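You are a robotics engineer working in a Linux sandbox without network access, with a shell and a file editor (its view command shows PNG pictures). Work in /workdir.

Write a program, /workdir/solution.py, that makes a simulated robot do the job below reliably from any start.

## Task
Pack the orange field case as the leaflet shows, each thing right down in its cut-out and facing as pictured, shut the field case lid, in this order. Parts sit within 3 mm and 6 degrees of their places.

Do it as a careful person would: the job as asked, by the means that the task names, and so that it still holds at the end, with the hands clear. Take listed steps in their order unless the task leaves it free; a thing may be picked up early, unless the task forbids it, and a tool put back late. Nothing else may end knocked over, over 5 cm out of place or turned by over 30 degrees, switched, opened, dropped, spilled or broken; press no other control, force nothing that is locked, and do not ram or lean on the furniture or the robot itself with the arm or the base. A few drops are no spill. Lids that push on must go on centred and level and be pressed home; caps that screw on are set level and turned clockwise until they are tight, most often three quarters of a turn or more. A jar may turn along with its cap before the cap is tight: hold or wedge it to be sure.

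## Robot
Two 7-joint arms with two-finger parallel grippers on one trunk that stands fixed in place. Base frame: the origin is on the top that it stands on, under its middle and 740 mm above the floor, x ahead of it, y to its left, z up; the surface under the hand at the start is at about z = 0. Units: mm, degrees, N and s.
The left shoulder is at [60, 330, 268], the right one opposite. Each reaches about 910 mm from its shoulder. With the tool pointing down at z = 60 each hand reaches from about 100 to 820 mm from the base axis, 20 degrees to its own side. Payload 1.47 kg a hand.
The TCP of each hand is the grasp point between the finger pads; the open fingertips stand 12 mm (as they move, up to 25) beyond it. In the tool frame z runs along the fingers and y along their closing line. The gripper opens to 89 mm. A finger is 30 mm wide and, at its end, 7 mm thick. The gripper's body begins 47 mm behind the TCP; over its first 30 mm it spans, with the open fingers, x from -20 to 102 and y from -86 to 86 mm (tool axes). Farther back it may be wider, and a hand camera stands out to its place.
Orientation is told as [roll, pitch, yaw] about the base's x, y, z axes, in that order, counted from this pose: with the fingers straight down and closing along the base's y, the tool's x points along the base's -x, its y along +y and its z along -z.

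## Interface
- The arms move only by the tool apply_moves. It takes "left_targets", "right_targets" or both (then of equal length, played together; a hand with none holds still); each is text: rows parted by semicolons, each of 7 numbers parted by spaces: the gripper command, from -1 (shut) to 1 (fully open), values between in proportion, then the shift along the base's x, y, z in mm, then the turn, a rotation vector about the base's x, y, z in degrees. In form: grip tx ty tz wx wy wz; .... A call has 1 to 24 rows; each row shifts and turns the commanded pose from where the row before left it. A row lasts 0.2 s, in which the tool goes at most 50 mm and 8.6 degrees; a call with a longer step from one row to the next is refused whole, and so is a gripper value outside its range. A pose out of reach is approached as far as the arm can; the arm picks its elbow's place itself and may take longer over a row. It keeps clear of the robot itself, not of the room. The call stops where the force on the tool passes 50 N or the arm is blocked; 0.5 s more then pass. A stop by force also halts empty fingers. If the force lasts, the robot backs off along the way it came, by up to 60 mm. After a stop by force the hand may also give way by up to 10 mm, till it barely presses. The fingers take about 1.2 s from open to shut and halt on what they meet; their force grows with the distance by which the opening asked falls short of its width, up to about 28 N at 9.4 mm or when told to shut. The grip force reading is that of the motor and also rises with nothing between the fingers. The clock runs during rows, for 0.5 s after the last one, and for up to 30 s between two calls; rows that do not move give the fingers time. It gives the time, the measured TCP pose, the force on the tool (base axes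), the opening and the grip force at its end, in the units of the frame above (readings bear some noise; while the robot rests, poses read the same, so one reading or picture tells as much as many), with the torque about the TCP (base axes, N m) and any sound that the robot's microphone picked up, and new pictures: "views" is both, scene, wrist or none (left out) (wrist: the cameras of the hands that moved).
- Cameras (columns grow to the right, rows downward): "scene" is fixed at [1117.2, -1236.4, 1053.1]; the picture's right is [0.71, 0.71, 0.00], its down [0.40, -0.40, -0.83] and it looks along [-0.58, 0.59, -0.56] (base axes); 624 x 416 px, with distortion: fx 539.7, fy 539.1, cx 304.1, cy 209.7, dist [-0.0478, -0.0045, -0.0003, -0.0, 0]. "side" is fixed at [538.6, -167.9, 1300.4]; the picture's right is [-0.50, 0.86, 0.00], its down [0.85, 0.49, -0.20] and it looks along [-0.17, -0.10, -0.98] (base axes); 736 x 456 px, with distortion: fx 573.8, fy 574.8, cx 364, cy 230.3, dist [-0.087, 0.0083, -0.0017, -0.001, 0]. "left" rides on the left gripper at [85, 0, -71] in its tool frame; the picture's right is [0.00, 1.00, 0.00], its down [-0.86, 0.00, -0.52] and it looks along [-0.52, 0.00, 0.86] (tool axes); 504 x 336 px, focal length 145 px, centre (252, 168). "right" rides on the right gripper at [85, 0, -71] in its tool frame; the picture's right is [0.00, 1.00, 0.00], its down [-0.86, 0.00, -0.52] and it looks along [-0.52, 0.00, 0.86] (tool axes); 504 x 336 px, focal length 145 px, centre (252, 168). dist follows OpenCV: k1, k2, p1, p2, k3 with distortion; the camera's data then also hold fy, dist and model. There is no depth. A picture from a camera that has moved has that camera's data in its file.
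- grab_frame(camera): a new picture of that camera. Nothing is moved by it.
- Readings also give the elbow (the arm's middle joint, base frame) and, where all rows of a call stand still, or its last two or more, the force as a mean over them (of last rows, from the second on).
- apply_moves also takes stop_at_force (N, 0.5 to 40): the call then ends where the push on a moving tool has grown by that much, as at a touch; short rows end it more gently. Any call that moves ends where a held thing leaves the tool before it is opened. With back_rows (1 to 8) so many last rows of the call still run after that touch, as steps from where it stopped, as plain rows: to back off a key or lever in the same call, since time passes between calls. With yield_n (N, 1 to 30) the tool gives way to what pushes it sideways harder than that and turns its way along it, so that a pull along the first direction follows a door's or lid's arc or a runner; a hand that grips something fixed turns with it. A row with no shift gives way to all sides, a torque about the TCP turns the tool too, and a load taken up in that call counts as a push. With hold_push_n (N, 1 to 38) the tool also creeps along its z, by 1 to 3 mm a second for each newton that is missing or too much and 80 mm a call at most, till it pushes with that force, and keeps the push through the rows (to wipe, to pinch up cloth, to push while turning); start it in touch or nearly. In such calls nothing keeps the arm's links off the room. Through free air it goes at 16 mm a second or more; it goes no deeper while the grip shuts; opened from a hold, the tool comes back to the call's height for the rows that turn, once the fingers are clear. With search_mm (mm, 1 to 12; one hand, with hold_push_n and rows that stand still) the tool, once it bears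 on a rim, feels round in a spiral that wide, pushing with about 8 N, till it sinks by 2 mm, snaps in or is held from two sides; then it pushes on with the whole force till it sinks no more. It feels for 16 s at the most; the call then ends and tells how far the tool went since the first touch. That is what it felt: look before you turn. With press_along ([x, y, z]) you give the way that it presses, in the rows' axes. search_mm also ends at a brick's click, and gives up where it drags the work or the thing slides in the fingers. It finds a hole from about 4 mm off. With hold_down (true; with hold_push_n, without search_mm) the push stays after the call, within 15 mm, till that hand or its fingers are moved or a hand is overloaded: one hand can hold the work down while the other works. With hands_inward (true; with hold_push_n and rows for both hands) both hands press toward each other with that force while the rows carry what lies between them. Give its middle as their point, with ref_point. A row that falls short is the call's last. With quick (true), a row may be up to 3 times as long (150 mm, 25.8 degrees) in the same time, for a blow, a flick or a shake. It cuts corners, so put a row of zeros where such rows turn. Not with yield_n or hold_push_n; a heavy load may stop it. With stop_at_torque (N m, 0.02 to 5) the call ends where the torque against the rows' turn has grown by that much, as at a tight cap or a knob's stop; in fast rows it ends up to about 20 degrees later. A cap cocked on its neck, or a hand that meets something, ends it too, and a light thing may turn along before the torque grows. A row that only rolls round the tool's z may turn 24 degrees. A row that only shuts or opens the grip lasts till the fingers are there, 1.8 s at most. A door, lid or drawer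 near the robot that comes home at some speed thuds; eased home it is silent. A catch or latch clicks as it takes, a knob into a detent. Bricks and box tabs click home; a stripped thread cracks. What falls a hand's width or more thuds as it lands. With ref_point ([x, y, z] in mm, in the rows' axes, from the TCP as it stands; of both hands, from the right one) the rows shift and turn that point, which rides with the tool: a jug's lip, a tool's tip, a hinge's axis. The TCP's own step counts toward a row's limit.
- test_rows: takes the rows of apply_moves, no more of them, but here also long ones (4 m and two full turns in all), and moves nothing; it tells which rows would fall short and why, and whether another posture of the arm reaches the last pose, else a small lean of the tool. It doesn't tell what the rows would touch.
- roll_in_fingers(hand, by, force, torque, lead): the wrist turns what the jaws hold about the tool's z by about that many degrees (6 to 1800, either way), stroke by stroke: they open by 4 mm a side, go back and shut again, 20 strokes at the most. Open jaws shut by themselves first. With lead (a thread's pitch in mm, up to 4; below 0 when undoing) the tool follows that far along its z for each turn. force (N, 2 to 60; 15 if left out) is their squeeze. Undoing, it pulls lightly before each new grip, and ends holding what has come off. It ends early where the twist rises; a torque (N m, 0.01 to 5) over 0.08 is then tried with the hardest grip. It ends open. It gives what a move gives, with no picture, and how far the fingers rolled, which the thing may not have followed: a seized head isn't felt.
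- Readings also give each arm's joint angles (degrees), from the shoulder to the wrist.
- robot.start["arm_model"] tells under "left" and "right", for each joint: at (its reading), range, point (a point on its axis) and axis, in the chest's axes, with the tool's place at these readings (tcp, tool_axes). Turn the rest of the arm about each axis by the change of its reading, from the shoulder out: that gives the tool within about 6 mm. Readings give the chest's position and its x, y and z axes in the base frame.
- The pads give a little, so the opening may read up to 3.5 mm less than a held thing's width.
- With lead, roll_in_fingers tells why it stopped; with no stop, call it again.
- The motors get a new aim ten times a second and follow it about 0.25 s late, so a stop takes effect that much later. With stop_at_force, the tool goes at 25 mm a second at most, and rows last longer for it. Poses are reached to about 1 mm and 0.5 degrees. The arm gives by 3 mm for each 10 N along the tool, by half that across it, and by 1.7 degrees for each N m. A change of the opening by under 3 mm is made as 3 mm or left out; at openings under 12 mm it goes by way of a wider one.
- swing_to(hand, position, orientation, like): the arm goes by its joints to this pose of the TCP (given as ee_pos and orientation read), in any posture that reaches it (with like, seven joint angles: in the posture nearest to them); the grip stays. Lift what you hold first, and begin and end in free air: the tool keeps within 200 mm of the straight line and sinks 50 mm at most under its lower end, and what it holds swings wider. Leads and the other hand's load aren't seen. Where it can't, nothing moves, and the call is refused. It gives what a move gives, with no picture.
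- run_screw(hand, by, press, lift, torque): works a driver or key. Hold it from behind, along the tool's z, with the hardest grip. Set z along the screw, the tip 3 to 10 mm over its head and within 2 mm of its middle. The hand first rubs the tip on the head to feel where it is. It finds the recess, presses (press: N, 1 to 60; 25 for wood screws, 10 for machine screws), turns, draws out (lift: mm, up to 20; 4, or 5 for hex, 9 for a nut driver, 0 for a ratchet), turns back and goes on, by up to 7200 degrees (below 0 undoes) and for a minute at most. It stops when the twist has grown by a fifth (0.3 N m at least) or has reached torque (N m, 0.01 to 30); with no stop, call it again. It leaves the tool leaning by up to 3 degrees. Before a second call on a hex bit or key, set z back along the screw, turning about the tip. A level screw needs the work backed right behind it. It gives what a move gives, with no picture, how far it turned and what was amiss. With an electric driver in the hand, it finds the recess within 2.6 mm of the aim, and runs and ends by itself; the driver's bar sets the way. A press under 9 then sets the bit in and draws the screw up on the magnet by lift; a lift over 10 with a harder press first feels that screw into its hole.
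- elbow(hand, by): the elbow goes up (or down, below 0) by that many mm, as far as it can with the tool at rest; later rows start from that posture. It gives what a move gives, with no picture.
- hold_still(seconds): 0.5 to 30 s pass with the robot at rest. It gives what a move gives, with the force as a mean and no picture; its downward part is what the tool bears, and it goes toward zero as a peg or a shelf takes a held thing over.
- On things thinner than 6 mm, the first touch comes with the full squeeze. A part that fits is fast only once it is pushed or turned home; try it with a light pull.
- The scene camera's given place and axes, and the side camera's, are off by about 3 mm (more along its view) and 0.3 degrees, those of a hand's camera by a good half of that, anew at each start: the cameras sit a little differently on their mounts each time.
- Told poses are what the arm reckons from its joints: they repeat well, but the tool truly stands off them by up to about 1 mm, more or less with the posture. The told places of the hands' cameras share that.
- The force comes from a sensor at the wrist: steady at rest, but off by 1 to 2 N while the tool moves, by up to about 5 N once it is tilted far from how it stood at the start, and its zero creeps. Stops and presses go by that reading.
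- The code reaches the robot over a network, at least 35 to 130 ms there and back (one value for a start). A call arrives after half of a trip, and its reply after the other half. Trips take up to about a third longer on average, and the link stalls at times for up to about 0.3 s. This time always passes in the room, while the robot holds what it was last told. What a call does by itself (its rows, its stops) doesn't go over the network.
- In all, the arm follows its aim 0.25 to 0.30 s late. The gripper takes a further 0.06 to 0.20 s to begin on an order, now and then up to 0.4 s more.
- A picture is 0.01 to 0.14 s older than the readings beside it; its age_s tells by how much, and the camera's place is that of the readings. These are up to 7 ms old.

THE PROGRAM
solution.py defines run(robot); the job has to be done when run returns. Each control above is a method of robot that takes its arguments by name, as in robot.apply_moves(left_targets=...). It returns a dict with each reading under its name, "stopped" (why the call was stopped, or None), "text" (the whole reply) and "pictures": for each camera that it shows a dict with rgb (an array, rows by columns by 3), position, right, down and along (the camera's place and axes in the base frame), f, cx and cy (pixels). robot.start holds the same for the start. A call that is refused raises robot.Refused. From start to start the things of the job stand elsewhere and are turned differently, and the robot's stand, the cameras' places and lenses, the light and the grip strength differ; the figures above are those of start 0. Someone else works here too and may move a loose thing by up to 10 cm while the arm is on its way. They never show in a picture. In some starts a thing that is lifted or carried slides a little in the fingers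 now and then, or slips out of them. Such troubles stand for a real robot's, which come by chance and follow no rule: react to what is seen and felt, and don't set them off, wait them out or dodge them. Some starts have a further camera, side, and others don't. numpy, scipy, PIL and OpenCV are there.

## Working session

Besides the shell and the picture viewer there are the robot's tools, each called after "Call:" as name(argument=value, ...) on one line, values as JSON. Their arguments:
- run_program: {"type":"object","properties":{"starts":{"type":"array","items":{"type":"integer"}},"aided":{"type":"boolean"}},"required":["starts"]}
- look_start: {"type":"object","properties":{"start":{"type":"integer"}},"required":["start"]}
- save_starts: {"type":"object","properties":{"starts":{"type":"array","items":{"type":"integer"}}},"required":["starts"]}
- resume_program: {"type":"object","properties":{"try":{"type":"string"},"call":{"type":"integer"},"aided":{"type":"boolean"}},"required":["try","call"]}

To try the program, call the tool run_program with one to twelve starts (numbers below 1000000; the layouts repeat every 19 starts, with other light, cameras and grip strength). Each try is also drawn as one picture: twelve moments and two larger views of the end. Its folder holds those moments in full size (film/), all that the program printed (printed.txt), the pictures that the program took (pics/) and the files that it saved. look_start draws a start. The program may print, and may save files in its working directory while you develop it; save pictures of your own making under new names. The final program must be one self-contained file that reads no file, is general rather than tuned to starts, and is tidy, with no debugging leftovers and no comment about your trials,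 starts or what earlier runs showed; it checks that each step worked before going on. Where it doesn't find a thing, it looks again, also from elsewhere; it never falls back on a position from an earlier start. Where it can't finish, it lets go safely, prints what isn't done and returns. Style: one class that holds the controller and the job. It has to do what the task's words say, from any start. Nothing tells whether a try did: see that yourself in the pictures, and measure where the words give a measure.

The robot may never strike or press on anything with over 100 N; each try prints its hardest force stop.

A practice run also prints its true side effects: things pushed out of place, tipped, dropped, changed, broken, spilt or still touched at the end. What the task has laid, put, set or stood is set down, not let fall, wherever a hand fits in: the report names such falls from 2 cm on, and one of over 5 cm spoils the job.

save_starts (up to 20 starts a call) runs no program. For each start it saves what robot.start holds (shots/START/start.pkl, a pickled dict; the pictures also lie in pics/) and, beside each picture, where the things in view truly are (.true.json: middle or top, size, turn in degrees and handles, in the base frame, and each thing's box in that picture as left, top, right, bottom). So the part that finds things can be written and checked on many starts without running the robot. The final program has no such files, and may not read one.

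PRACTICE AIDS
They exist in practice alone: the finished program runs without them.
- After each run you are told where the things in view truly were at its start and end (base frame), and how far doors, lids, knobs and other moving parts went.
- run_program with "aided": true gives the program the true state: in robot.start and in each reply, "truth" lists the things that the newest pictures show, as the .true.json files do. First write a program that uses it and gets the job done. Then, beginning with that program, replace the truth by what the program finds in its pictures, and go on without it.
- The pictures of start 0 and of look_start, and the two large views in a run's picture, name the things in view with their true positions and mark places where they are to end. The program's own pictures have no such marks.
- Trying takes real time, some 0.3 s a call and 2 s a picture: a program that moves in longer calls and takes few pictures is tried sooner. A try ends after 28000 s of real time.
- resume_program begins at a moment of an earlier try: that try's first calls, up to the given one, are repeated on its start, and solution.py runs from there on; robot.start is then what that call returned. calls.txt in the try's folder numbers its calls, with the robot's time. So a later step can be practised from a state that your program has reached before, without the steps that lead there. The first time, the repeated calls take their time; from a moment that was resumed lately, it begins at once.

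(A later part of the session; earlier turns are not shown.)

Call:
run_program(starts=[731507,731508,731509,731510,731511,731512,731513,731514,731515,731516,731517,731518])

```text
start 731507: the program ran to its end; ended at 1138 s after 743 calls; force stops 0; side effects: case camera on the floor; picture: runs/042_start731507/film.png
truly, at the start (base frame, mm): folded travel drone middle [325.0, -525.0, 28.0], turned 90.0 degrees; spare flight pack middle [425.0, -605.0, 27.0], turned 90.0 degrees; spare flight pack middle [425.0, -553.0, 27.0], turned 90.0 degrees; spare flight pack middle [425.0, -501.0, 27.0], turned 90.0 degrees; spare flight pack middle [447.0, -447.0, 27.0], turned 53.0 degrees; green propeller box middle [365.0, -74.0, 28.0], turned 180.0 degrees; purple propeller box middle [372.0, 86.0, 28.0], turned 166.0 degrees; white action camera middle [581.0, 19.0, 25.0], turned 158.0 degrees; yellow cell checker middle [429.0, 13.0, 27.0], turned -53.0 degrees; red filter pot middle [489.0, 18.0, 28.0], turned -79.0 degrees; teal filter pot middle [515.0, 120.0, 28.0], turned 123.0 degrees; pink filter pot middle [459.0, -61.0, 28.0], turned 112.0 degrees; silver charging hub middle [578.0, -484.0, 24.0], turned 131.0 degrees; field case lid middle [268.0, -250.0, 156.0], turned to 102.0 degrees (shut 0.0, open 102.0)
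truly, at the end (base frame, mm): folded travel drone middle [357.0, -326.0, 50.0], turned 90.0 degrees; spare flight pack middle [435.0, -262.0, 49.0], turned 90.0 degrees; spare flight pack middle [435.0, -300.0, 49.0], turned 90.0 degrees; spare flight pack middle [435.0, -339.0, 49.0], turned 90.0 degrees; spare flight pack middle [435.0, -376.0, 49.0], turned 90.0 degrees; green propeller box middle [339.0, -174.0, 50.0], turned -90.0 degrees; purple propeller box middle [380.0, -174.0, 50.0], turned -90.0 degrees; white action camera middle [600.0, 124.0, -726.0], turned 131.0 degrees; yellow cell checker middle [429.0, 13.0, 27.0], turned -53.0 degrees; red filter pot middle [489.0, 18.0, 28.0], turned -79.0 degrees; teal filter pot middle [515.0, 120.0, 28.0], turned 123.0 degrees; pink filter pot middle [459.0, -61.0, 28.0], turned 112.0 degrees; silver charging hub middle [500.0, -320.0, 49.0], turned 90.0 degrees; field case lid middle [268.0, -250.0, 156.0], turned to 102.0 degrees (shut 0.0, open 102.0); orange field case middle [432.0, -250.0, 31.0], turned 90.0 degrees; green kit board middle [420.0, -250.0, 5.0], turned 90.0 degrees
truly, parts that move: field case lid turns from 0 (shut) to 102 (open) degrees: 102 at the start, 102 to 102 on the way, 102 at the end
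Trying again, as the fingers lost their hold
Trying again, as the fingers lost their hold
Trying again, as the fingers lost their hold
Trying again, as the camera is not to be found
Trying again, as the camera is not to be found
Trying again, as the camera is not to be found
Trying again, as the camera is not to be found
Stopped, as the camera could not be packed. Not done: packing a camera, packing a checker, packing a red pot, packing a teal pot, packing a pink pot, latching the lid.

start 731508: the program ran to its end; ended at 1071 s after 732 calls; force stops 0; side effects: none; picture: runs/042_start731508/film.png
truly, at the start (base frame, mm): folded travel drone middle [325.0, -525.0, 28.0], turned 90.0 degrees; spare flight pack middle [425.0, -605.0, 27.0], turned 90.0 degrees; spare flight pack middle [425.0, -553.0, 27.0], turned 90.0 degrees; spare flight pack middle [425.0, -501.0, 27.0], turned 90.0 degrees; spare flight pack middle [425.0, -449.0, 27.0], turned 90.0 degrees; green propeller box middle [315.0, 15.0, 28.0], turned 90.0 degrees; purple propeller box middle [370.0, 15.0, 28.0], turned 90.0 degrees; white action camera middle [580.0, -250.0, 21.0], turned 92.0 degrees; yellow cell checker middle [437.0, 89.0, 27.0], turned -97.0 degrees; red filter pot middle [369.0, 137.0, 28.0], turned 50.0 degrees; teal filter pot middle [432.0, 174.0, 14.0], turned 4.0 degrees; pink filter pot middle [594.0, 14.0, 14.0], turned -91.0 degrees; silver charging hub middle [575.0, -535.0, 24.0], turned -57.0 degrees; field case lid middle [268.0, -250.0, 156.0], turned to 102.0 degrees (shut 0.0, open 102.0); orange field case middle [432.0, -250.0, 31.0], turned 90.0 degrees; green kit board middle [420.0, -250.0, 5.0], turned 90.0 degrees
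truly, at the end (base frame, mm): folded travel drone middle [358.0, -326.0, 50.0], turned 90.0 degrees; spare flight pack middle [436.0, -262.0, 49.0], turned 90.0 degrees; spare flight pack middle [435.0, -300.0, 49.0], turned 90.0 degrees; spare flight pack middle [434.0, -339.0, 49.0], turned 90.0 degrees; spare flight pack middle [435.0, -376.0, 49.0], turned 89.0 degrees; green propeller box middle [340.0, -174.0, 50.0], turned 90.0 degrees; purple propeller box middle [381.0, -173.0, 50.0], turned 90.0 degrees; white action camera middle [428.0, -205.0, 52.0], turned 90.0 degrees; yellow cell checker middle [428.0, -141.0, 49.0], turned 90.0 degrees; red filter pot middle [486.0, -216.0, 50.0], turned -17.0 degrees; teal filter pot middle [486.0, -174.0, 50.0], turned 167.0 degrees; pink filter pot middle [486.0, -131.0, 50.0], turned 152.0 degrees; silver charging hub middle [500.0, -321.0, 49.0], turned -90.0 degrees; field case lid middle [422.0, -250.0, 75.0], turned to -0.0 degrees (shut 0.0, open 102.0); orange field case middle [432.0, -250.0, 31.0], turned 90.0 degrees; green kit board middle [420.0, -250.0, 5.0], turned 90.0 degrees
truly, parts that move: field case lid turns from 0 (shut) to 102 (open) degrees: 102 at the start, -0 to 102 on the way, -0 at the end
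Trying again, as the fingers lost their hold
The case is packed and its lid is latched.

start 731509: the program ran to its end; ended at 902 s after 619 calls; force stops 0; side effects: none; picture: runs/042_start731509/film.png
truly, at the start (base frame, mm): folded travel drone middle [325.0, -525.0, 28.0], turned 90.0 degrees; spare flight pack middle [425.0, -605.0, 27.0], turned 90.0 degrees; spare flight pack middle [425.0, -553.0, 27.0], turned 90.0 degrees; spare flight pack middle [425.0, -501.0, 27.0], turned 90.0 degrees; spare flight pack middle [425.0, -449.0, 27.0], turned 90.0 degrees; green propeller box middle [510.0, 133.0, 28.0], turned -146.0 degrees; purple propeller box middle [370.0, 15.0, 28.0], turned 90.0 degrees; white action camera middle [435.0, -25.0, 30.0], turned 90.0 degrees; yellow cell checker middle [435.0, 60.0, 27.0], turned 90.0 degrees; red filter pot middle [491.0, 33.0, 28.0], turned -38.0 degrees; teal filter pot middle [392.0, 167.0, 14.0], turned -180.0 degrees; pink filter pot middle [578.0, -117.0, 19.0], turned 172.0 degrees; silver charging hub middle [543.0, -611.0, 27.0], turned -96.0 degrees; field case lid middle [268.0, -250.0, 156.0], turned to 102.0 degrees (shut 0.0, open 102.0); field case leaflet middle [56.0, -627.0, 133.0], turned 111.0 degrees
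truly, at the end (base frame, mm): folded travel drone middle [358.0, -326.0, 50.0], turned 90.0 degrees; spare flight pack middle [435.0, -262.0, 49.0], turned 90.0 degrees; spare flight pack middle [435.0, -300.0, 49.0], turned 90.0 degrees; spare flight pack middle [435.0, -338.0, 49.0], turned 91.0 degrees; spare flight pack middle [436.0, -377.0, 49.0], turned 90.0 degrees; green propeller box middle [341.0, -173.0, 50.0], turned -90.0 degrees; purple propeller box middle [380.0, -174.0, 50.0], turned 91.0 degrees; white action camera middle [429.0, -204.0, 52.0], turned 90.0 degrees; yellow cell checker middle [428.0, -140.0, 49.0], turned 90.0 degrees; red filter pot middle [486.0, -215.0, 50.0], turned -66.0 degrees; teal filter pot middle [487.0, -174.0, 50.0], turned -74.0 degrees; pink filter pot middle [487.0, -130.0, 50.0], turned -95.0 degrees; silver charging hub middle [501.0, -320.0, 49.0], turned -90.0 degrees; field case lid middle [422.0, -250.0, 75.0], turned to -0.0 degrees (shut 0.0, open 102.0); orange field case middle [432.0, -250.0, 31.0], turned 90.0 degrees; green kit board middle [420.0, -250.0, 5.0], turned 90.0 degrees
truly, parts that move: field case lid turns from 0 (shut) to 102 (open) degrees: 102 at the start, -0 to 102 on the way, -0 at the end
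The case is packed and its lid is latched.

start 731510: the program ran to its end; ended at 1032 s after 701 calls; force stops 0; side effects: none; picture: runs/042_start731510/film.png
truly, at the start (base frame, mm): folded travel drone middle [325.0, -525.0, 28.0], turned 90.0 degrees; spare flight pack middle [425.0, -605.0, 27.0], turned 90.0 degrees; spare flight pack middle [425.0, -553.0, 27.0], turned 90.0 degrees; spare flight pack middle [425.0, -501.0, 27.0], turned 90.0 degrees; spare flight pack middle [425.0, -449.0, 27.0], turned 90.0 degrees; green propeller box middle [315.0, 15.0, 28.0], turned 90.0 degrees; purple propeller box middle [370.0, 15.0, 28.0], turned 90.0 degrees; white action camera middle [442.0, 128.0, 30.0], turned 60.0 degrees; yellow cell checker middle [435.0, 60.0, 27.0], turned 90.0 degrees; red filter pot middle [286.0, -74.0, 28.0], turned -79.0 degrees; teal filter pot middle [581.0, -59.0, 14.0], turned -89.0 degrees; pink filter pot middle [492.0, -5.0, 28.0], turned -62.0 degrees; silver charging hub middle [546.0, -555.0, 27.0], turned 151.0 degrees; field case lid middle [268.0, -250.0, 156.0], turned to 102.0 degrees (shut 0.0, open 102.0); orange field case middle [432.0, -250.0, 31.0], turned 90.0 degrees; green kit board middle [420.0, -250.0, 5.0], turned 90.0 degrees
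truly, at the end (base frame, mm): folded travel drone middle [358.0, -326.0, 50.0], turned 90.0 degrees; spare flight pack middle [436.0, -262.0, 49.0], turned 90.0 degrees; spare flight pack middle [436.0, -300.0, 49.0], turned 90.0 degrees; spare flight pack middle [435.0, -338.0, 49.0], turned 90.0 degrees; spare flight pack middle [435.0, -376.0, 49.0], turned 90.0 degrees; green propeller box middle [340.0, -174.0, 50.0], turned 90.0 degrees; purple propeller box middle [381.0, -174.0, 50.0], turned 90.0 degrees; white action camera middle [428.0, -204.0, 52.0], turned 90.0 degrees; yellow cell checker middle [428.0, -140.0, 49.0], turned 90.0 degrees; red filter pot middle [486.0, -215.0, 50.0], turned 180.0 degrees; teal filter pot middle [487.0, -173.0, 50.0], turned -94.0 degrees; pink filter pot middle [486.0, -130.0, 50.0], turned -24.0 degrees; silver charging hub middle [501.0, -319.0, 49.0], turned -90.0 degrees; field case lid middle [422.0, -250.0, 75.0], turned to -0.0 degrees (shut 0.0, open 102.0); orange field case middle [432.0, -250.0, 31.0], turned 90.0 degrees; green kit board middle [420.0, -250.0, 5.0], turned 90.0 degrees
truly, parts that move: field case lid turns from 0 (shut) to 102 (open) degrees: 102 at the start, -0 to 102 on the way, -0 at the end
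The case is packed and its lid is latched.

start 731511: the program ran to its end; ended at 935 s after 660 calls; force stops 0; side effects: none; picture: runs/042_start731511/film.png
truly, at the start (base frame, mm): folded travel drone middle [325.0, -525.0, 28.0], turned 90.0 degrees; spare flight pack middle [425.0, -605.0, 27.0], turned 90.0 degrees; spare flight pack middle [425.0, -553.0, 27.0], turned 90.0 degrees; spare flight pack middle [425.0, -501.0, 27.0], turned 90.0 degrees; spare flight pack middle [425.0, -449.0, 27.0], turned 90.0 degrees; green propeller box middle [315.0, 15.0, 28.0], turned 90.0 degrees; purple propeller box middle [370.0, 15.0, 28.0], turned 90.0 degrees; white action camera middle [441.0, -58.0, 30.0], turned 138.0 degrees; yellow cell checker middle [450.0, 102.0, 27.0], turned -73.0 degrees; red filter pot middle [356.0, 121.0, 28.0], turned 90.0 degrees; teal filter pot middle [601.0, -7.0, 14.0], turned 86.0 degrees; pink filter pot middle [582.0, 51.0, 19.0], turned -63.0 degrees; silver charging hub middle [543.0, -620.0, 27.0], turned -25.0 degrees; field case lid middle [268.0, -250.0, 156.0], turned to 102.0 degrees (shut 0.0, open 102.0)
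truly, at the end (base frame, mm): folded travel drone middle [357.0, -326.0, 50.0], turned 90.0 degrees; spare flight pack middle [435.0, -262.0, 49.0], turned 89.0 degrees; spare flight pack middle [436.0, -300.0, 49.0], turned 89.0 degrees; spare flight pack middle [434.0, -338.0, 49.0], turned 90.0 degrees; spare flight pack middle [436.0, -376.0, 49.0], turned 90.0 degrees; green propeller box middle [340.0, -173.0, 50.0], turned 89.0 degrees; purple propeller box middle [380.0, -174.0, 50.0], turned 90.0 degrees; white action camera middle [428.0, -204.0, 52.0], turned 90.0 degrees; yellow cell checker middle [429.0, -141.0, 49.0], turned 89.0 degrees; red filter pot middle [487.0, -216.0, 50.0], turned 45.0 degrees; teal filter pot middle [487.0, -173.0, 50.0], turned -121.0 degrees; pink filter pot middle [486.0, -130.0, 50.0], turned 29.0 degrees; silver charging hub middle [500.0, -321.0, 49.0], turned 90.0 degrees; field case lid middle [422.0, -250.0, 75.0], turned to -0.0 degrees (shut 0.0, open 102.0); orange field case middle [432.0, -250.0, 31.0], turned 90.0 degrees; green kit board middle [420.0, -250.0, 5.0], turned 90.0 degrees
truly, parts that move: field case lid turns from 0 (shut) to 102 (open) degrees: 102 at the start, 0 to 102 on the way, -0 at the end
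The case is packed and its lid is latched.

start 731512: the program ran to its end; ended at 1002 s after 667 calls; force stops 0; side effects: none; picture: runs/042_start731512/film.png
truly, at the start (base frame, mm): folded travel drone middle [225.0, -525.0, 28.0], turned 90.0 degrees; spare flight pack middle [309.0, -609.0, 27.0], turned 131.0 degrees; spare flight pack middle [325.0, -553.0, 27.0], turned 90.0 degrees; spare flight pack middle [303.0, -503.0, 27.0], turned 80.0 degrees; spare flight pack middle [421.0, -459.0, 27.0], turned -134.0 degrees; green propeller box middle [215.0, 15.0, 28.0], turned 90.0 degrees; purple propeller box middle [270.0, 15.0, 28.0], turned 90.0 degrees; white action camera middle [347.0, -64.0, 30.0], turned -89.0 degrees; yellow cell checker middle [351.0, 71.0, 27.0], turned -113.0 degrees; red filter pot middle [445.0, 13.0, 28.0], turned 119.0 degrees; teal filter pot middle [431.0, 114.0, 28.0], turned -101.0 degrees; pink filter pot middle [292.0, 136.0, 28.0], turned -4.0 degrees; silver charging hub middle [441.0, -611.0, 27.0], turned 88.0 degrees; field case lid middle [168.0, -250.0, 156.0], turned to 102.0 degrees (shut 0.0, open 102.0)
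truly, at the end (base frame, mm): folded travel drone middle [258.0, -327.0, 50.0], turned 90.0 degrees; spare flight pack middle [336.0, -262.0, 49.0], turned 90.0 degrees; spare flight pack middle [336.0, -301.0, 49.0], turned 90.0 degrees; spare flight pack middle [335.0, -339.0, 49.0], turned 90.0 degrees; spare flight pack middle [336.0, -377.0, 49.0], turned 90.0 degrees; green propeller box middle [240.0, -174.0, 50.0], turned 90.0 degrees; purple propeller box middle [281.0, -174.0, 50.0], turned 90.0 degrees; white action camera middle [328.0, -204.0, 52.0], turned 90.0 degrees; yellow cell checker middle [328.0, -140.0, 49.0], turned 90.0 degrees; red filter pot middle [387.0, -217.0, 50.0], turned 72.0 degrees; teal filter pot middle [387.0, -173.0, 50.0], turned -80.0 degrees; pink filter pot middle [387.0, -131.0, 50.0], turned 10.0 degrees; silver charging hub middle [401.0, -321.0, 49.0], turned -90.0 degrees; field case lid middle [322.0, -250.0, 75.0], turned to -0.0 degrees (shut 0.0, open 102.0); orange field case middle [332.0, -250.0, 31.0], turned 90.0 degrees; green kit board middle [320.0, -250.0, 5.0], turned 90.0 degrees
truly, parts that move: field case lid turns from 0 (shut) to 102 (open) degrees: 102 at the start, -0 to 102 on the way, -0 at the end
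The case is packed and its lid is latched.

start 731513: the program ran to its end; ended at 1028 s after 666 calls; force stops 0; side effects: none; picture: runs/042_start731513/film.png
truly, at the start (base frame, mm): folded travel drone middle [325.0, -525.0, 28.0], turned 90.0 degrees; spare flight pack middle [434.0, -604.0, 27.0], turned -106.0 degrees; spare flight pack middle [425.0, -553.0, 27.0], turned 90.0 degrees; spare flight pack middle [425.0, -501.0, 27.0], turned 90.0 degrees; spare flight pack middle [403.0, -451.0, 27.0], turned 95.0 degrees; green propeller box middle [312.0, -70.0, 28.0], turned -5.0 degrees; purple propeller box middle [370.0, 15.0, 28.0], turned 90.0 degrees; white action camera middle [346.0, 100.0, 30.0], turned -170.0 degrees; yellow cell checker middle [435.0, 60.0, 27.0], turned 90.0 degrees; red filter pot middle [577.0, 67.0, 19.0], turned 15.0 degrees; teal filter pot middle [535.0, 0.0, 28.0], turned -155.0 degrees; pink filter pot middle [432.0, -16.0, 28.0], turned -117.0 degrees; silver charging hub middle [573.0, -543.0, 25.0], turned -116.0 degrees; field case lid middle [268.0, -250.0, 156.0], turned to 102.0 degrees (shut 0.0, open 102.0); orange field case middle [432.0, -250.0, 31.0], turned 90.0 degrees; green kit board middle [420.0, -250.0, 5.0], turned 90.0 degrees
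truly, at the end (base frame, mm): folded travel drone middle [356.0, -326.0, 50.0], turned 90.0 degrees; spare flight pack middle [435.0, -261.0, 49.0], turned 90.0 degrees; spare flight pack middle [436.0, -300.0, 49.0], turned 90.0 degrees; spare flight pack middle [436.0, -338.0, 49.0], turned 90.0 degrees; spare flight pack middle [435.0, -375.0, 49.0], turned 90.0 degrees; green propeller box middle [340.0, -174.0, 50.0], turned 91.0 degrees; purple propeller box middle [380.0, -173.0, 50.0], turned 90.0 degrees; white action camera middle [429.0, -205.0, 52.0], turned 90.0 degrees; yellow cell checker middle [428.0, -141.0, 49.0], turned 90.0 degrees; red filter pot middle [486.0, -215.0, 50.0], turned 20.0 degrees; teal filter pot middle [486.0, -173.0, 50.0], turned -81.0 degrees; pink filter pot middle [486.0, -130.0, 50.0], turned -52.0 degrees; silver charging hub middle [501.0, -320.0, 49.0], turned -90.0 degrees; field case lid middle [422.0, -250.0, 75.0], turned to -0.0 degrees (shut 0.0, open 102.0); orange field case middle [432.0, -250.0, 31.0], turned 90.0 degrees; green kit board middle [420.0, -250.0, 5.0], turned 90.0 degrees
truly, parts that move: field case lid turns from 0 (shut) to 102 (open) degrees: 102 at the start, -0 to 102 on the way, -0 at the end
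Trying again, as the pack is no longer where it was
The case is packed and its lid is latched.

start 731514: the program ran to its end; ended at 945 s after 682 calls; force stops 0; side effects: none; picture: runs/042_start731514/film.png
truly, at the start (base frame, mm): folded travel drone middle [225.0, -525.0, 28.0], turned 90.0 degrees; spare flight pack middle [325.0, -605.0, 27.0], turned 90.0 degrees; spare flight pack middle [325.0, -553.0, 27.0], turned 90.0 degrees; spare flight pack middle [347.0, -500.0, 27.0], turned -55.0 degrees; spare flight pack middle [325.0, -449.0, 27.0], turned 90.0 degrees; green propeller box middle [215.0, 15.0, 28.0], turned 90.0 degrees; purple propeller box middle [270.0, 15.0, 28.0], turned 90.0 degrees; white action camera middle [335.0, -25.0, 30.0], turned 90.0 degrees; yellow cell checker middle [356.0, 85.0, 27.0], turned -71.0 degrees; red filter pot middle [476.0, -20.0, 19.0], turned -10.0 degrees; teal filter pot middle [385.0, 174.0, 14.0], turned -5.0 degrees; pink filter pot middle [440.0, 71.0, 28.0], turned -8.0 degrees; silver charging hub middle [482.0, -590.0, 18.0], turned 90.0 degrees; field case lid middle [168.0, -250.0, 156.0], turned to 102.0 degrees (shut 0.0, open 102.0); orange field case middle [332.0, -250.0, 31.0], turned 90.0 degrees; green kit board middle [320.0, -250.0, 5.0], turned 90.0 degrees
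truly, at the end (base frame, mm): folded travel drone middle [257.0, -326.0, 50.0], turned 90.0 degrees; spare flight pack middle [336.0, -263.0, 49.0], turned 90.0 degrees; spare flight pack middle [335.0, -301.0, 49.0], turned 90.0 degrees; spare flight pack middle [336.0, -338.0, 49.0], turned 90.0 degrees; spare flight pack middle [335.0, -376.0, 49.0], turned 90.0 degrees; green propeller box middle [241.0, -174.0, 50.0], turned 90.0 degrees; purple propeller box middle [281.0, -174.0, 50.0], turned 90.0 degrees; white action camera middle [329.0, -205.0, 52.0], turned 90.0 degrees; yellow cell checker middle [327.0, -141.0, 49.0], turned 90.0 degrees; red filter pot middle [387.0, -217.0, 50.0], turned -59.0 degrees; teal filter pot middle [386.0, -173.0, 50.0], turned -1.0 degrees; pink filter pot middle [386.0, -131.0, 50.0], turned 26.0 degrees; silver charging hub middle [401.0, -321.0, 49.0], turned -90.0 degrees; field case lid middle [322.0, -250.0, 75.0], turned to -0.0 degrees (shut 0.0, open 102.0); orange field case middle [332.0, -250.0, 31.0], turned 90.0 degrees; green kit board middle [320.0, -250.0, 5.0], turned 90.0 degrees
truly, parts that move: field case lid turns from 0 (shut) to 102 (open) degrees: 102 at the start, -0 to 102 on the way, -0 at the end
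Trying again, as the teal pot is no longer where it was
The case is packed and its lid is latched.

start 731515: the program ran to its end; ended at 1038 s after 719 calls; force stops 0; side effects: none; picture: runs/042_start731515/film.png
truly, at the start (base frame, mm): folded travel drone middle [325.0, -525.0, 28.0], turned 90.0 degrees; spare flight pack middle [425.0, -605.0, 27.0], turned 90.0 degrees; spare flight pack middle [425.0, -553.0, 27.0], turned 90.0 degrees; spare flight pack middle [425.0, -501.0, 27.0], turned 90.0 degrees; spare flight pack middle [544.0, -461.0, 27.0], turned -6.0 degrees; green propeller box middle [487.0, 154.0, 25.0], turned 145.0 degrees; purple propeller box middle [370.0, 15.0, 28.0], turned 90.0 degrees; white action camera middle [577.0, -44.0, 26.0], turned 128.0 degrees; yellow cell checker middle [447.0, 46.0, 27.0], turned -98.0 degrees; red filter pot middle [376.0, 112.0, 28.0], turned -29.0 degrees; teal filter pot middle [589.0, 13.0, 14.0], turned 89.0 degrees; pink filter pot middle [513.0, 67.0, 28.0], turned 82.0 degrees; silver charging hub middle [532.0, -551.0, 27.0], turned -22.0 degrees; field case lid middle [268.0, -250.0, 156.0], turned to 102.0 degrees (shut 0.0, open 102.0); field case leaflet middle [81.0, -623.0, 133.0], turned 88.0 degrees
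truly, at the end (base frame, mm): folded travel drone middle [358.0, -326.0, 50.0], turned 90.0 degrees; spare flight pack middle [436.0, -261.0, 49.0], turned 90.0 degrees; spare flight pack middle [435.0, -300.0, 49.0], turned 91.0 degrees; spare flight pack middle [435.0, -376.0, 49.0], turned 91.0 degrees; spare flight pack middle [436.0, -337.0, 49.0], turned 90.0 degrees; green propeller box middle [339.0, -174.0, 50.0], turned -90.0 degrees; purple propeller box middle [379.0, -173.0, 50.0], turned 90.0 degrees; white action camera middle [429.0, -204.0, 52.0], turned 91.0 degrees; yellow cell checker middle [428.0, -140.0, 49.0], turned 90.0 degrees; red filter pot middle [486.0, -215.0, 50.0], turned -93.0 degrees; teal filter pot middle [485.0, -173.0, 50.0], turned 53.0 degrees; pink filter pot middle [486.0, -130.0, 50.0], turned 116.0 degrees; silver charging hub middle [501.0, -320.0, 49.0], turned -89.0 degrees; field case lid middle [422.0, -250.0, 75.0], turned to -0.0 degrees (shut 0.0, open 102.0); orange field case middle [432.0, -250.0, 31.0], turned 90.0 degrees; green kit board middle [420.0, -250.0, 5.0], turned 90.0 degrees
truly, parts that move: field case lid turns from 0 (shut) to 102 (open) degrees: 102 at the start, -0 to 102 on the way, -0 at the end
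Trying again, as the purple box is no longer where it was
Trying again, as the fingers did not close on the purple box as they should
The case is packed and its lid is latched.

start 731516: the program ran to its end; ended at 984 s after 661 calls; force stops 0; side effects: none; picture: runs/042_start731516/film.png
truly, at the start (base frame, mm): folded travel drone middle [311.0, -626.0, 28.0], turned -176.0 degrees; spare flight pack middle [425.0, -605.0, 27.0], turned 90.0 degrees; spare flight pack middle [425.0, -553.0, 27.0], turned 90.0 degrees; spare flight pack middle [425.0, -501.0, 27.0], turned 90.0 degrees; spare flight pack middle [527.0, -452.0, 27.0], turned 155.0 degrees; green propeller box middle [315.0, 15.0, 28.0], turned 90.0 degrees; purple propeller box middle [370.0, 15.0, 28.0], turned 90.0 degrees; white action camera middle [589.0, -52.0, 14.0], turned -93.0 degrees; yellow cell checker middle [435.0, 107.0, 27.0], turned 153.0 degrees; red filter pot middle [582.0, -176.0, 19.0], turned 164.0 degrees; teal filter pot middle [556.0, 121.0, 28.0], turned -175.0 degrees; pink filter pot middle [482.0, 25.0, 28.0], turned 82.0 degrees; silver charging hub middle [577.0, -579.0, 24.0], turned 57.0 degrees; field case lid middle [268.0, -250.0, 156.0], turned to 102.0 degrees (shut 0.0, open 102.0); orange field case middle [432.0, -250.0, 31.0], turned 90.0 degrees; green kit board middle [420.0, -250.0, 5.0], turned 90.0 degrees
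truly, at the end (base frame, mm): folded travel drone middle [358.0, -327.0, 50.0], turned 90.0 degrees; spare flight pack middle [435.0, -262.0, 49.0], turned 90.0 degrees; spare flight pack middle [436.0, -300.0, 49.0], turned 90.0 degrees; spare flight pack middle [435.0, -338.0, 49.0], turned 90.0 degrees; spare flight pack middle [435.0, -375.0, 49.0], turned 90.0 degrees; green propeller box middle [340.0, -174.0, 50.0], turned 90.0 degrees; purple propeller box middle [380.0, -174.0, 50.0], turned 90.0 degrees; white action camera middle [428.0, -204.0, 52.0], turned 90.0 degrees; yellow cell checker middle [429.0, -139.0, 49.0], turned 90.0 degrees; red filter pot middle [487.0, -216.0, 50.0], turned 165.0 degrees; teal filter pot middle [486.0, -173.0, 50.0], turned -131.0 degrees; pink filter pot middle [486.0, -131.0, 50.0], turned 139.0 degrees; silver charging hub middle [502.0, -320.0, 49.0], turned -90.0 degrees; field case lid middle [422.0, -250.0, 75.0], turned to -0.0 degrees (shut 0.0, open 102.0); orange field case middle [432.0, -250.0, 31.0], turned 90.0 degrees; green kit board middle [420.0, -250.0, 5.0], turned 90.0 degrees
truly, parts that move: field case lid turns from 0 (shut) to 102 (open) degrees: 102 at the start, -0 to 102 on the way, -0 at the end
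The case is packed and its lid is latched.

start 731517: the program ran to its end; ended at 1066 s after 737 calls; force stops 0; side effects: none; picture: runs/042_start731517/film.png
truly, at the start (base frame, mm): folded travel drone middle [275.0, -525.0, 28.0], turned 90.0 degrees; spare flight pack middle [409.0, -607.0, 27.0], turned 111.0 degrees; spare flight pack middle [375.0, -553.0, 27.0], turned 90.0 degrees; spare flight pack middle [375.0, -501.0, 27.0], turned 90.0 degrees; spare flight pack middle [505.0, -442.0, 27.0], turned 112.0 degrees; green propeller box middle [274.0, -33.0, 28.0], turned -91.0 degrees; purple propeller box middle [320.0, 15.0, 28.0], turned 90.0 degrees; white action camera middle [542.0, 8.0, 14.0], turned 109.0 degrees; yellow cell checker middle [394.0, 4.0, 27.0], turned -160.0 degrees; red filter pot middle [411.0, 135.0, 28.0], turned -144.0 degrees; teal filter pot middle [349.0, 125.0, 28.0], turned -149.0 degrees; pink filter pot middle [533.0, 114.0, 14.0], turned 88.0 degrees; silver charging hub middle [531.0, -245.0, 18.0], turned -88.0 degrees; field case lid middle [218.0, -250.0, 156.0], turned to 102.0 degrees (shut 0.0, open 102.0); orange field case middle [382.0, -250.0, 31.0], turned 90.0 degrees
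truly, at the end (base frame, mm): folded travel drone middle [307.0, -325.0, 50.0], turned 90.0 degrees; spare flight pack middle [385.0, -262.0, 49.0], turned 90.0 degrees; spare flight pack middle [385.0, -300.0, 49.0], turned 90.0 degrees; spare flight pack middle [385.0, -375.0, 49.0], turned 90.0 degrees; spare flight pack middle [385.0, -338.0, 49.0], turned 90.0 degrees; green propeller box middle [290.0, -173.0, 50.0], turned -90.0 degrees; purple propeller box middle [330.0, -173.0, 50.0], turned 90.0 degrees; white action camera middle [378.0, -203.0, 52.0], turned 90.0 degrees; yellow cell checker middle [378.0, -140.0, 49.0], turned 90.0 degrees; red filter pot middle [436.0, -215.0, 50.0], turned -173.0 degrees; teal filter pot middle [436.0, -173.0, 50.0], turned -110.0 degrees; pink filter pot middle [436.0, -129.0, 50.0], turned 171.0 degrees; silver charging hub middle [452.0, -319.0, 49.0], turned -90.0 degrees; field case lid middle [372.0, -250.0, 75.0], turned to -0.0 degrees (shut 0.0, open 102.0); orange field case middle [382.0, -250.0, 31.0], turned 90.0 degrees; green kit board middle [370.0, -250.0, 5.0], turned 90.0 degrees
truly, parts that move: field case lid turns from 0 (shut) to 102 (open) degrees: 102 at the start, -0 to 102 on the way, -0 at the end
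The case is packed and its lid is latched.

start 731518: the program ran to its end; ended at 998 s after 711 calls; force stops 0; side effects: none; picture: runs/042_start731518/film.png
truly, at the start (base frame, mm): folded travel drone middle [325.0, -525.0, 28.0], turned 90.0 degrees; spare flight pack middle [425.0, -605.0, 27.0], turned 90.0 degrees; spare flight pack middle [425.0, -553.0, 27.0], turned 90.0 degrees; spare flight pack middle [425.0, -501.0, 27.0], turned 90.0 degrees; spare flight pack middle [425.0, -449.0, 27.0], turned 90.0 degrees; green propeller box middle [315.0, 15.0, 28.0], turned 90.0 degrees; purple propeller box middle [373.0, 99.0, 28.0], turned -74.0 degrees; white action camera middle [399.0, -57.0, 30.0], turned 68.0 degrees; yellow cell checker middle [435.0, 60.0, 27.0], turned 90.0 degrees; red filter pot middle [540.0, 171.0, 14.0], turned -176.0 degrees; teal filter pot middle [438.0, 136.0, 28.0], turned 116.0 degrees; pink filter pot middle [525.0, 26.0, 28.0], turned -84.0 degrees; silver charging hub middle [526.0, -449.0, 27.0], turned 35.0 degrees; field case lid middle [268.0, -250.0, 156.0], turned to 102.0 degrees (shut 0.0, open 102.0)
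truly, at the end (base frame, mm): folded travel drone middle [357.0, -325.0, 50.0], turned 90.0 degrees; spare flight pack middle [434.0, -262.0, 49.0], turned 90.0 degrees; spare flight pack middle [435.0, -300.0, 49.0], turned 90.0 degrees; spare flight pack middle [435.0, -338.0, 49.0], turned 90.0 degrees; spare flight pack middle [436.0, -376.0, 49.0], turned 90.0 degrees; green propeller box middle [340.0, -174.0, 50.0], turned 90.0 degrees; purple propeller box middle [380.0, -173.0, 50.0], turned -90.0 degrees; white action camera middle [428.0, -205.0, 52.0], turned 90.0 degrees; yellow cell checker middle [427.0, -140.0, 49.0], turned 90.0 degrees; red filter pot middle [486.0, -215.0, 50.0], turned 73.0 degrees; teal filter pot middle [486.0, -173.0, 50.0], turned 144.0 degrees; pink filter pot middle [486.0, -130.0, 50.0], turned -24.0 degrees; silver charging hub middle [501.0, -320.0, 49.0], turned -90.0 degrees; field case lid middle [422.0, -250.0, 75.0], turned to -0.0 degrees (shut 0.0, open 102.0); orange field case middle [432.0, -250.0, 31.0], turned 90.0 degrees; green kit board middle [420.0, -250.0, 5.0], turned 90.0 degrees
truly, parts that move: field case lid turns from 0 (shut) to 102 (open) degrees: 102 at the start, -0 to 102 on the way, -0 at the end
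Trying again, as the fingers did not close on the pack as they should
The case is packed and its lid is latched.
```

```bash
cd /workdir; md5sum solution.py final_v10.py; wc -l solution.py; ls runs/042_start731507; cat runs/042_start731507/printed.txt | head -60; cat dev/h3.py
```

```text
8dc46b06f8f6e2a2d27c146f37359117  solution.py
8dc46b06f8f6e2a2d27c146f37359117  final_v10.py
1572 solution.py
calls.txt
film
film.png
pics
printed.txt
solution.py
Trying again, as the fingers lost their hold
Trying again, as the fingers lost their hold
Trying again, as the fingers lost their hold
Trying again, as the camera is not to be found
Trying again, as the camera is not to be found
Trying again, as the camera is not to be found
Trying again, as the camera is not to be found
Stopped, as the camera could not be packed. Not done: packing a camera, packing a checker, packing a red pot, packing a teal pot, packing a pink pot, latching the lid.
from rp import *
run=sys.argv[1]; fs=files(run); L=[l.split() for l in open('/workdir/runs/%s/calls.txt'%run)]
G=[l for l in L if l[-1]=='grab_frame']; print(len(fs),len(G)); out=[]
for f,g in zip(fs,G):
    if int(sys.argv[2])<=int(g[0])<=int(sys.argv[3]):
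        p=pic(f); print(g[0],g[1],f[-14:],p['tool'][:3,3].round(),tool_angles(p['tool']).round()); im=(255*(p['rgb']/255)**.7).astype(np.uint8); cv2.putText(im,g[0],(5,20),0,.7,(255,255,0),2); out.append(im)
mont(out[:16],4,out='/tmp/h3.png')
```

```bash
cd /workdir; wc -l runs/042_start731507/calls.txt; cut -c1-220 runs/042_start731507/calls.txt | tail -90
```

```text
743 runs/042_start731507/calls.txt
654 996.5 s grab_frame
655 1010.7 s apply_moves
656 1011.9 s swing_to
657 1014.1 s apply_moves
658 1014.2 s grab_frame
659 1016.3 s apply_moves
660 1016.4 s grab_frame
661 1017.9 s apply_moves
662 1018.0 s grab_frame
663 1019.5 s apply_moves
664 1019.6 s grab_frame
665 1022.7 s apply_moves
666 1022.8 s grab_frame
667 1024.2 s apply_moves
668 1026.0 s swing_to
669 1026.2 s grab_frame
670 1028.0 s apply_moves
671 1028.1 s grab_frame
672 1029.9 s apply_moves
673 1030.9 s swing_to
674 1031.0 s grab_frame
675 1032.5 s apply_moves
676 1032.6 s grab_frame
677 1044.8 s apply_moves
678 1047.1 s apply_moves
679 1048.4 s swing_to
680 1048.5 s grab_frame
681 1051.0 s apply_moves
682 1051.1 s grab_frame
683 1053.2 s apply_moves
684 1053.3 s grab_frame
685 1055.6 s apply_moves
686 1055.7 s grab_frame
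687 1057.2 s apply_moves
688 1057.3 s grab_frame
689 1059.5 s apply_moves
690 1059.7 s grab_frame
691 1061.1 s apply_moves
692 1062.2 s swing_to
693 1062.3 s grab_frame
694 1064.2 s apply_moves
695 1064.3 s grab_frame
696 1065.8 s apply_moves
697 1066.8 s swing_to
698 1066.9 s grab_frame
699 1068.6 s apply_moves
700 1068.7 s grab_frame
701 1078.2 s apply_moves
702 1079.5 s swing_to
703 1081.7 s apply_moves
704 1081.8 s grab_frame
705 1084.0 s apply_moves
706 1084.1 s grab_frame
707 1085.6 s apply_moves
708 1085.7 s grab_frame
709 1088.0 s apply_moves
710 1088.1 s grab_frame
711 1090.4 s apply_moves
712 1091.6 s swing_to
713 1091.7 s grab_frame
714 1093.2 s apply_moves
715 1093.3 s grab_frame
716 1095.2 s apply_moves
717 1096.3 s swing_to
718 1096.4 s grab_frame
719 1098.7 s apply_moves
720 1098.8 s grab_frame
721 1100.4 s apply_moves
722 1100.6 s grab_frame
723 1115.0 s apply_moves
724 1116.1 s swing_to
725 1118.4 s apply_moves
726 1118.5 s grab_frame
727 1120.6 s apply_moves
728 1120.7 s grab_frame
729 1122.3 s apply_moves
730 1122.4 s grab_frame
731 1123.9 s apply_moves
732 1124.0 s grab_frame
733 1127.0 s apply_moves
734 1127.2 s grab_frame
735 1128.8 s apply_moves
736 1128.9 s grab_frame
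737 1130.9 s apply_moves
738 1132.8 s swing_to
739 1132.9 s grab_frame
740 1135.2 s apply_moves
741 1135.3 s grab_frame
742 1137.5 s apply_moves
743 1137.7 s grab_frame
```

View /workdir/runs/042_start731507/film.png

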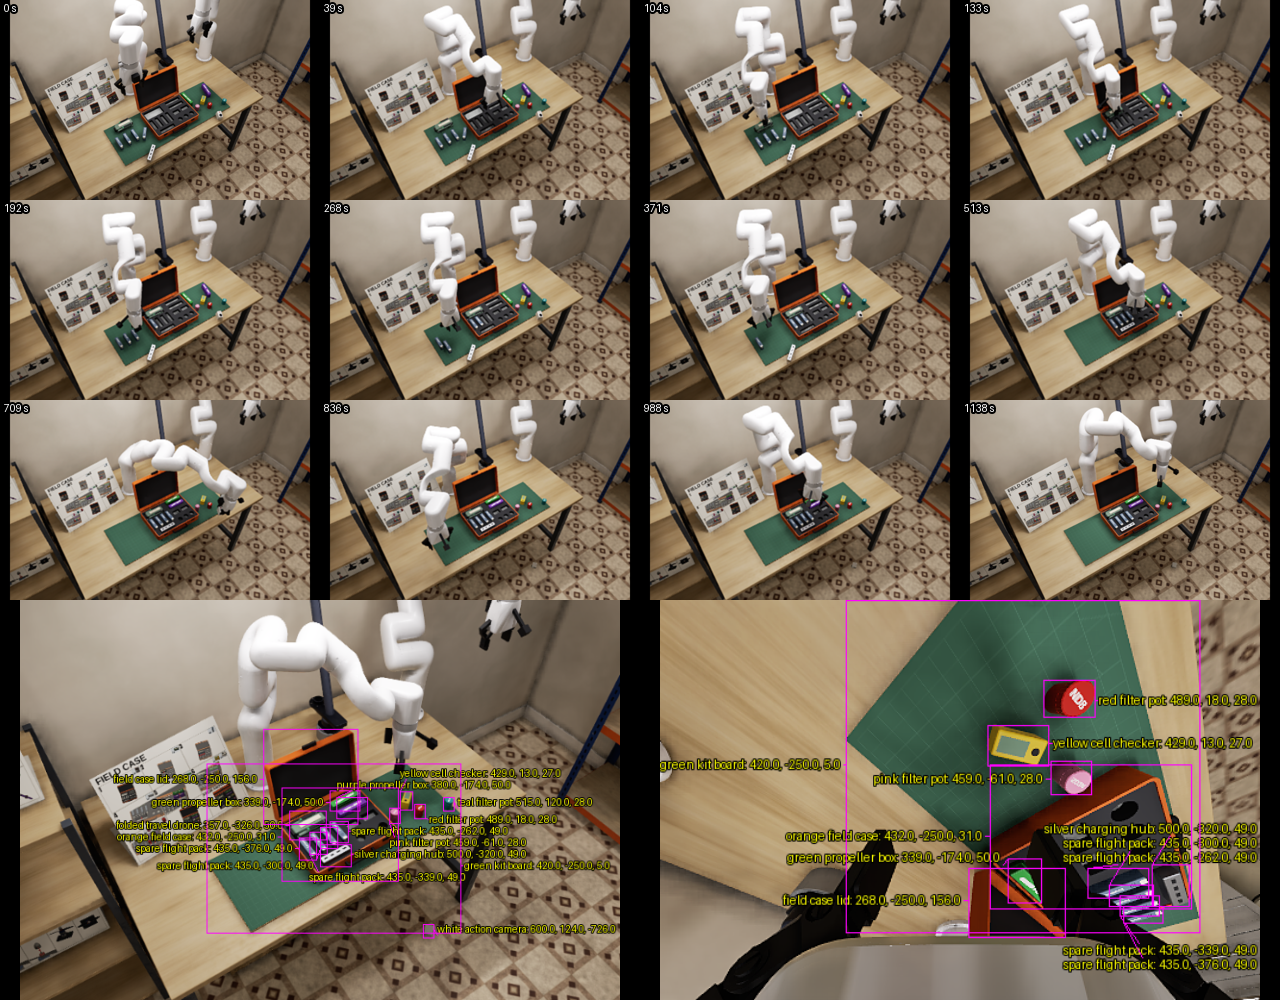

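```bash
cd /workdir; python dev/h3.py 042_start731507 0 743 | awk '{print}' | sed -n 1,400p | awk 'NR==1 || ($1>=380 && $1<=640)' | cut -c1-110
```

```text
198 198
393 599.6 /435_right.png [ 445. -530.   57.] [   0.   -0. -179.]
399 610.1 /442_right.png [ 339. -174.  115.] [  0.   0. -90.]
407 621.7 /450_right.png [ 339. -174.  126.] [ -0.  -0. -90.]
411 628.1 /454_right.png [371.  76. 109.] [ -0.   0. -90.]
414 632.6 /457_right.png [306.  20. 109.] [   0.   -0. -180.]
417 638.8 /461_right.png [371.  86. 101.] [  0.  -1. 165.]
431 652.8 /475_right.png [371.  85.  57.] [  0.   0. 166.]
437 663.9 /481_right.png [ 379. -175.  114.] [ -0.   0. -90.]
445 674.9 /490_right.png [ 379. -175.  126.] [ -0.   0. -90.]
448 679.5 /493_right.png [581.   9. 106.] [ -0.   0. -90.]
452 685.1 /497_right.png [517. -46. 106.] [  -0.   -0. -180.]
457 694.9 /502_right.png [596.  19.  94.] [ -12.   -5. -110.]
467 706.0 /512_right.png [586.  19.  51.] [ -13.   -5. -111.]
473 715.7 /519_right.png [ 428. -250.  200.] [ -0.  -0. 180.]
476 720.3 /522_right.png [508. -96. 112.] [ -0.  -0. -90.]
479 724.8 /525_right.png [ 441. -152.  113.] [ -0.  -0. 180.]
481 732.8 /527_right.png [ 510. -400.  171.] [  -0.   -0. -180.]
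483 735.0 /529_right.png [ 509. -629.  169.] [  -0.   -0. -180.]
485 736.7 /531_right.png [ 360. -650.  170.] [  -0.   -0. -180.]
487 738.3 /533_right.png [ 369. -520.  170.] [   0.   -0. -180.]
489 740.9 /535_right.png [ 439. -251.  170.] [  -0.   -0. -180.]
491 742.4 /537_right.png [ 509. -140.  171.] [  -0.   -0. -180.]
493 744.4 /539_right.png [478.  80. 170.] [ -0.   0. 180.]
496 747.2 /543_right.png [348. 150. 170.] [   0.   -0. -180.]
498 748.8 /545_right.png [359.  19. 171.] [  -0.   -0. -180.]
502 761.9 /549_right.png [ 509. -401.  190.] [ -0.  -1. 130.]
504 764.0 /551_right.png [ 509. -630.  190.] [  0.   0. 130.]
506 766.4 /553_right.png [ 360. -650.  190.] [ -0.  -0. 130.]
509 769.9 /556_right.png [ 369. -520.  190.] [  0.  -0. 130.]
511 772.4 /558_right.png [ 439. -250.  190.] [  0.  -0. 130.]
513 774.0 /560_right.png [ 509. -139.  190.] [  0.  -0. 130.]
516 777.1 /563_right.png [478.  79. 190.] [  0.  -1. 130.]
518 778.6 /565_right.png [348. 150. 190.] [ -0.  -0. 130.]
520 780.3 /567_right.png [358.  19. 190.] [  0.  -1. 130.]
524 796.9 /572_right.png [ 508. -401.  149.] [  -0.   -0. -130.]
526 799.1 /574_right.png [ 508. -631.  150.] [  -0.   -0. -130.]
528 801.5 /576_right.png [ 360. -650.  150.] [  -0.   -0. -130.]
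530 803.0 /578_right.png [ 370. -520.  150.] [   0.   -0. -130.]
532 806.2 /580_right.png [ 438. -251.  150.] [  -0.   -0. -130.]
534 807.8 /582_right.png [ 508. -140.  149.] [  -0.   -0. -130.]
537 810.9 /585_right.png [479.  79. 150.] [  -0.    0. -130.]
539 812.6 /587_right.png [348. 150. 150.] [  -0.   -0. -130.]
541 814.1 /589_right.png [359.  19. 150.] [  -0.   -0. -130.]
545 831.8 /593_right.png [ 428. -251.  200.] [  0.  -0. 180.]
547 833.7 /595_right.png [ 509. -402.  170.] [ -0.  -0. 180.]
549 835.9 /598_right.png [ 508. -630.  170.] [   0.   -0. -180.]
551 837.5 /600_right.png [ 359. -650.  170.] [   0.   -0. -180.]
553 839.1 /602_right.png [ 369. -520.  170.] [  -0.   -0. -180.]
555 841.6 /604_right.png [ 440. -250.  170.] [  -0.   -0. -180.]
558 845.8 /607_right.png [ 508. -142.  171.] [  -0.   -0. -180.]
560 847.8 /609_right.png [478.  80. 170.] [  -0.   -0. -180.]
563 850.6 /612_right.png [347. 150. 170.] [  -0.   -0. -180.]
565 852.2 /614_right.png [359.  18. 170.] [  -0.   -0. -180.]
569 866.9 /618_right.png [ 509. -399.  190.] [  0.  -0. 130.]
571 869.1 /620_right.png [ 509. -630.  190.] [  0.  -0. 130.]
573 870.8 /622_right.png [ 359. -650.  190.] [  0.  -0. 130.]
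576 874.3 /625_right.png [ 370. -522.  190.] [  0.  -0. 130.]
578 876.8 /627_right.png [ 439. -250.  190.] [  0.  -0. 130.]
580 878.4 /629_right.png [ 509. -140.  190.] [  0.  -0. 130.]
583 882.2 /633_right.png [477.  79. 190.] [  0.  -0. 130.]
585 883.8 /635_right.png [348. 150. 190.] [  0.  -0. 130.]
587 885.5 /637_right.png [358.  20. 191.] [  0.  -0. 130.]
591 906.4 /641_right.png [ 509. -401.  151.] [   0.   -0. -130.]
593 908.6 /643_right.png [ 509. -629.  149.] [  -0.   -0. -130.]
595 910.3 /645_right.png [ 359. -651.  150.] [   0.   -0. -130.]
597 912.1 /647_right.png [ 369. -521.  150.] [  -0.   -0. -130.]
599 915.2 /649_right.png [ 439. -252.  150.] [  -0.   -0. -130.]
601 916.8 /651_right.png [ 509. -140.  150.] [   0.   -0. -130.]
604 920.7 /654_right.png [478.  79. 149.] [  -0.   -0. -130.]
606 922.3 /656_right.png [347. 150. 150.] [   0.   -0. -130.]
608 923.9 /658_right.png [359.  19. 149.] [  -0.   -0. -130.]
612 942.1 /663_right.png [ 428. -251.  200.] [   0.   -0. -180.]
614 944.8 /665_right.png [ 509. -400.  170.] [  -0.   -0. -180.]
616 947.1 /667_right.png [ 508. -630.  169.] [   0.   -0. -180.]
618 949.5 /669_right.png [ 360. -651.  170.] [  -0.   -0. -180.]
620 951.2 /671_right.png [ 369. -520.  170.] [   0.   -0. -180.]
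622 954.4 /673_right.png [ 438. -252.  170.] [   0.   -0. -180.]
625 957.9 /676_right.png [ 508. -140.  170.] [ -0.  -0. 180.]
627 959.9 /678_right.png [478.  80. 170.] [  0.  -0. 180.]
630 962.5 /681_right.png [348. 149. 170.] [  -0.   -0. -180.]
632 964.1 /683_right.png [359.  19. 171.] [  -0.   -0. -180.]
636 978.1 /687_right.png [ 509. -401.  190.] [ -0.  -1. 130.]
638 980.3 /689_right.png [ 509. -630.  190.] [  0.   0. 130.]
640 981.9 /691_right.png [ 359. -649.  189.] [  0.  -0. 130.]
```

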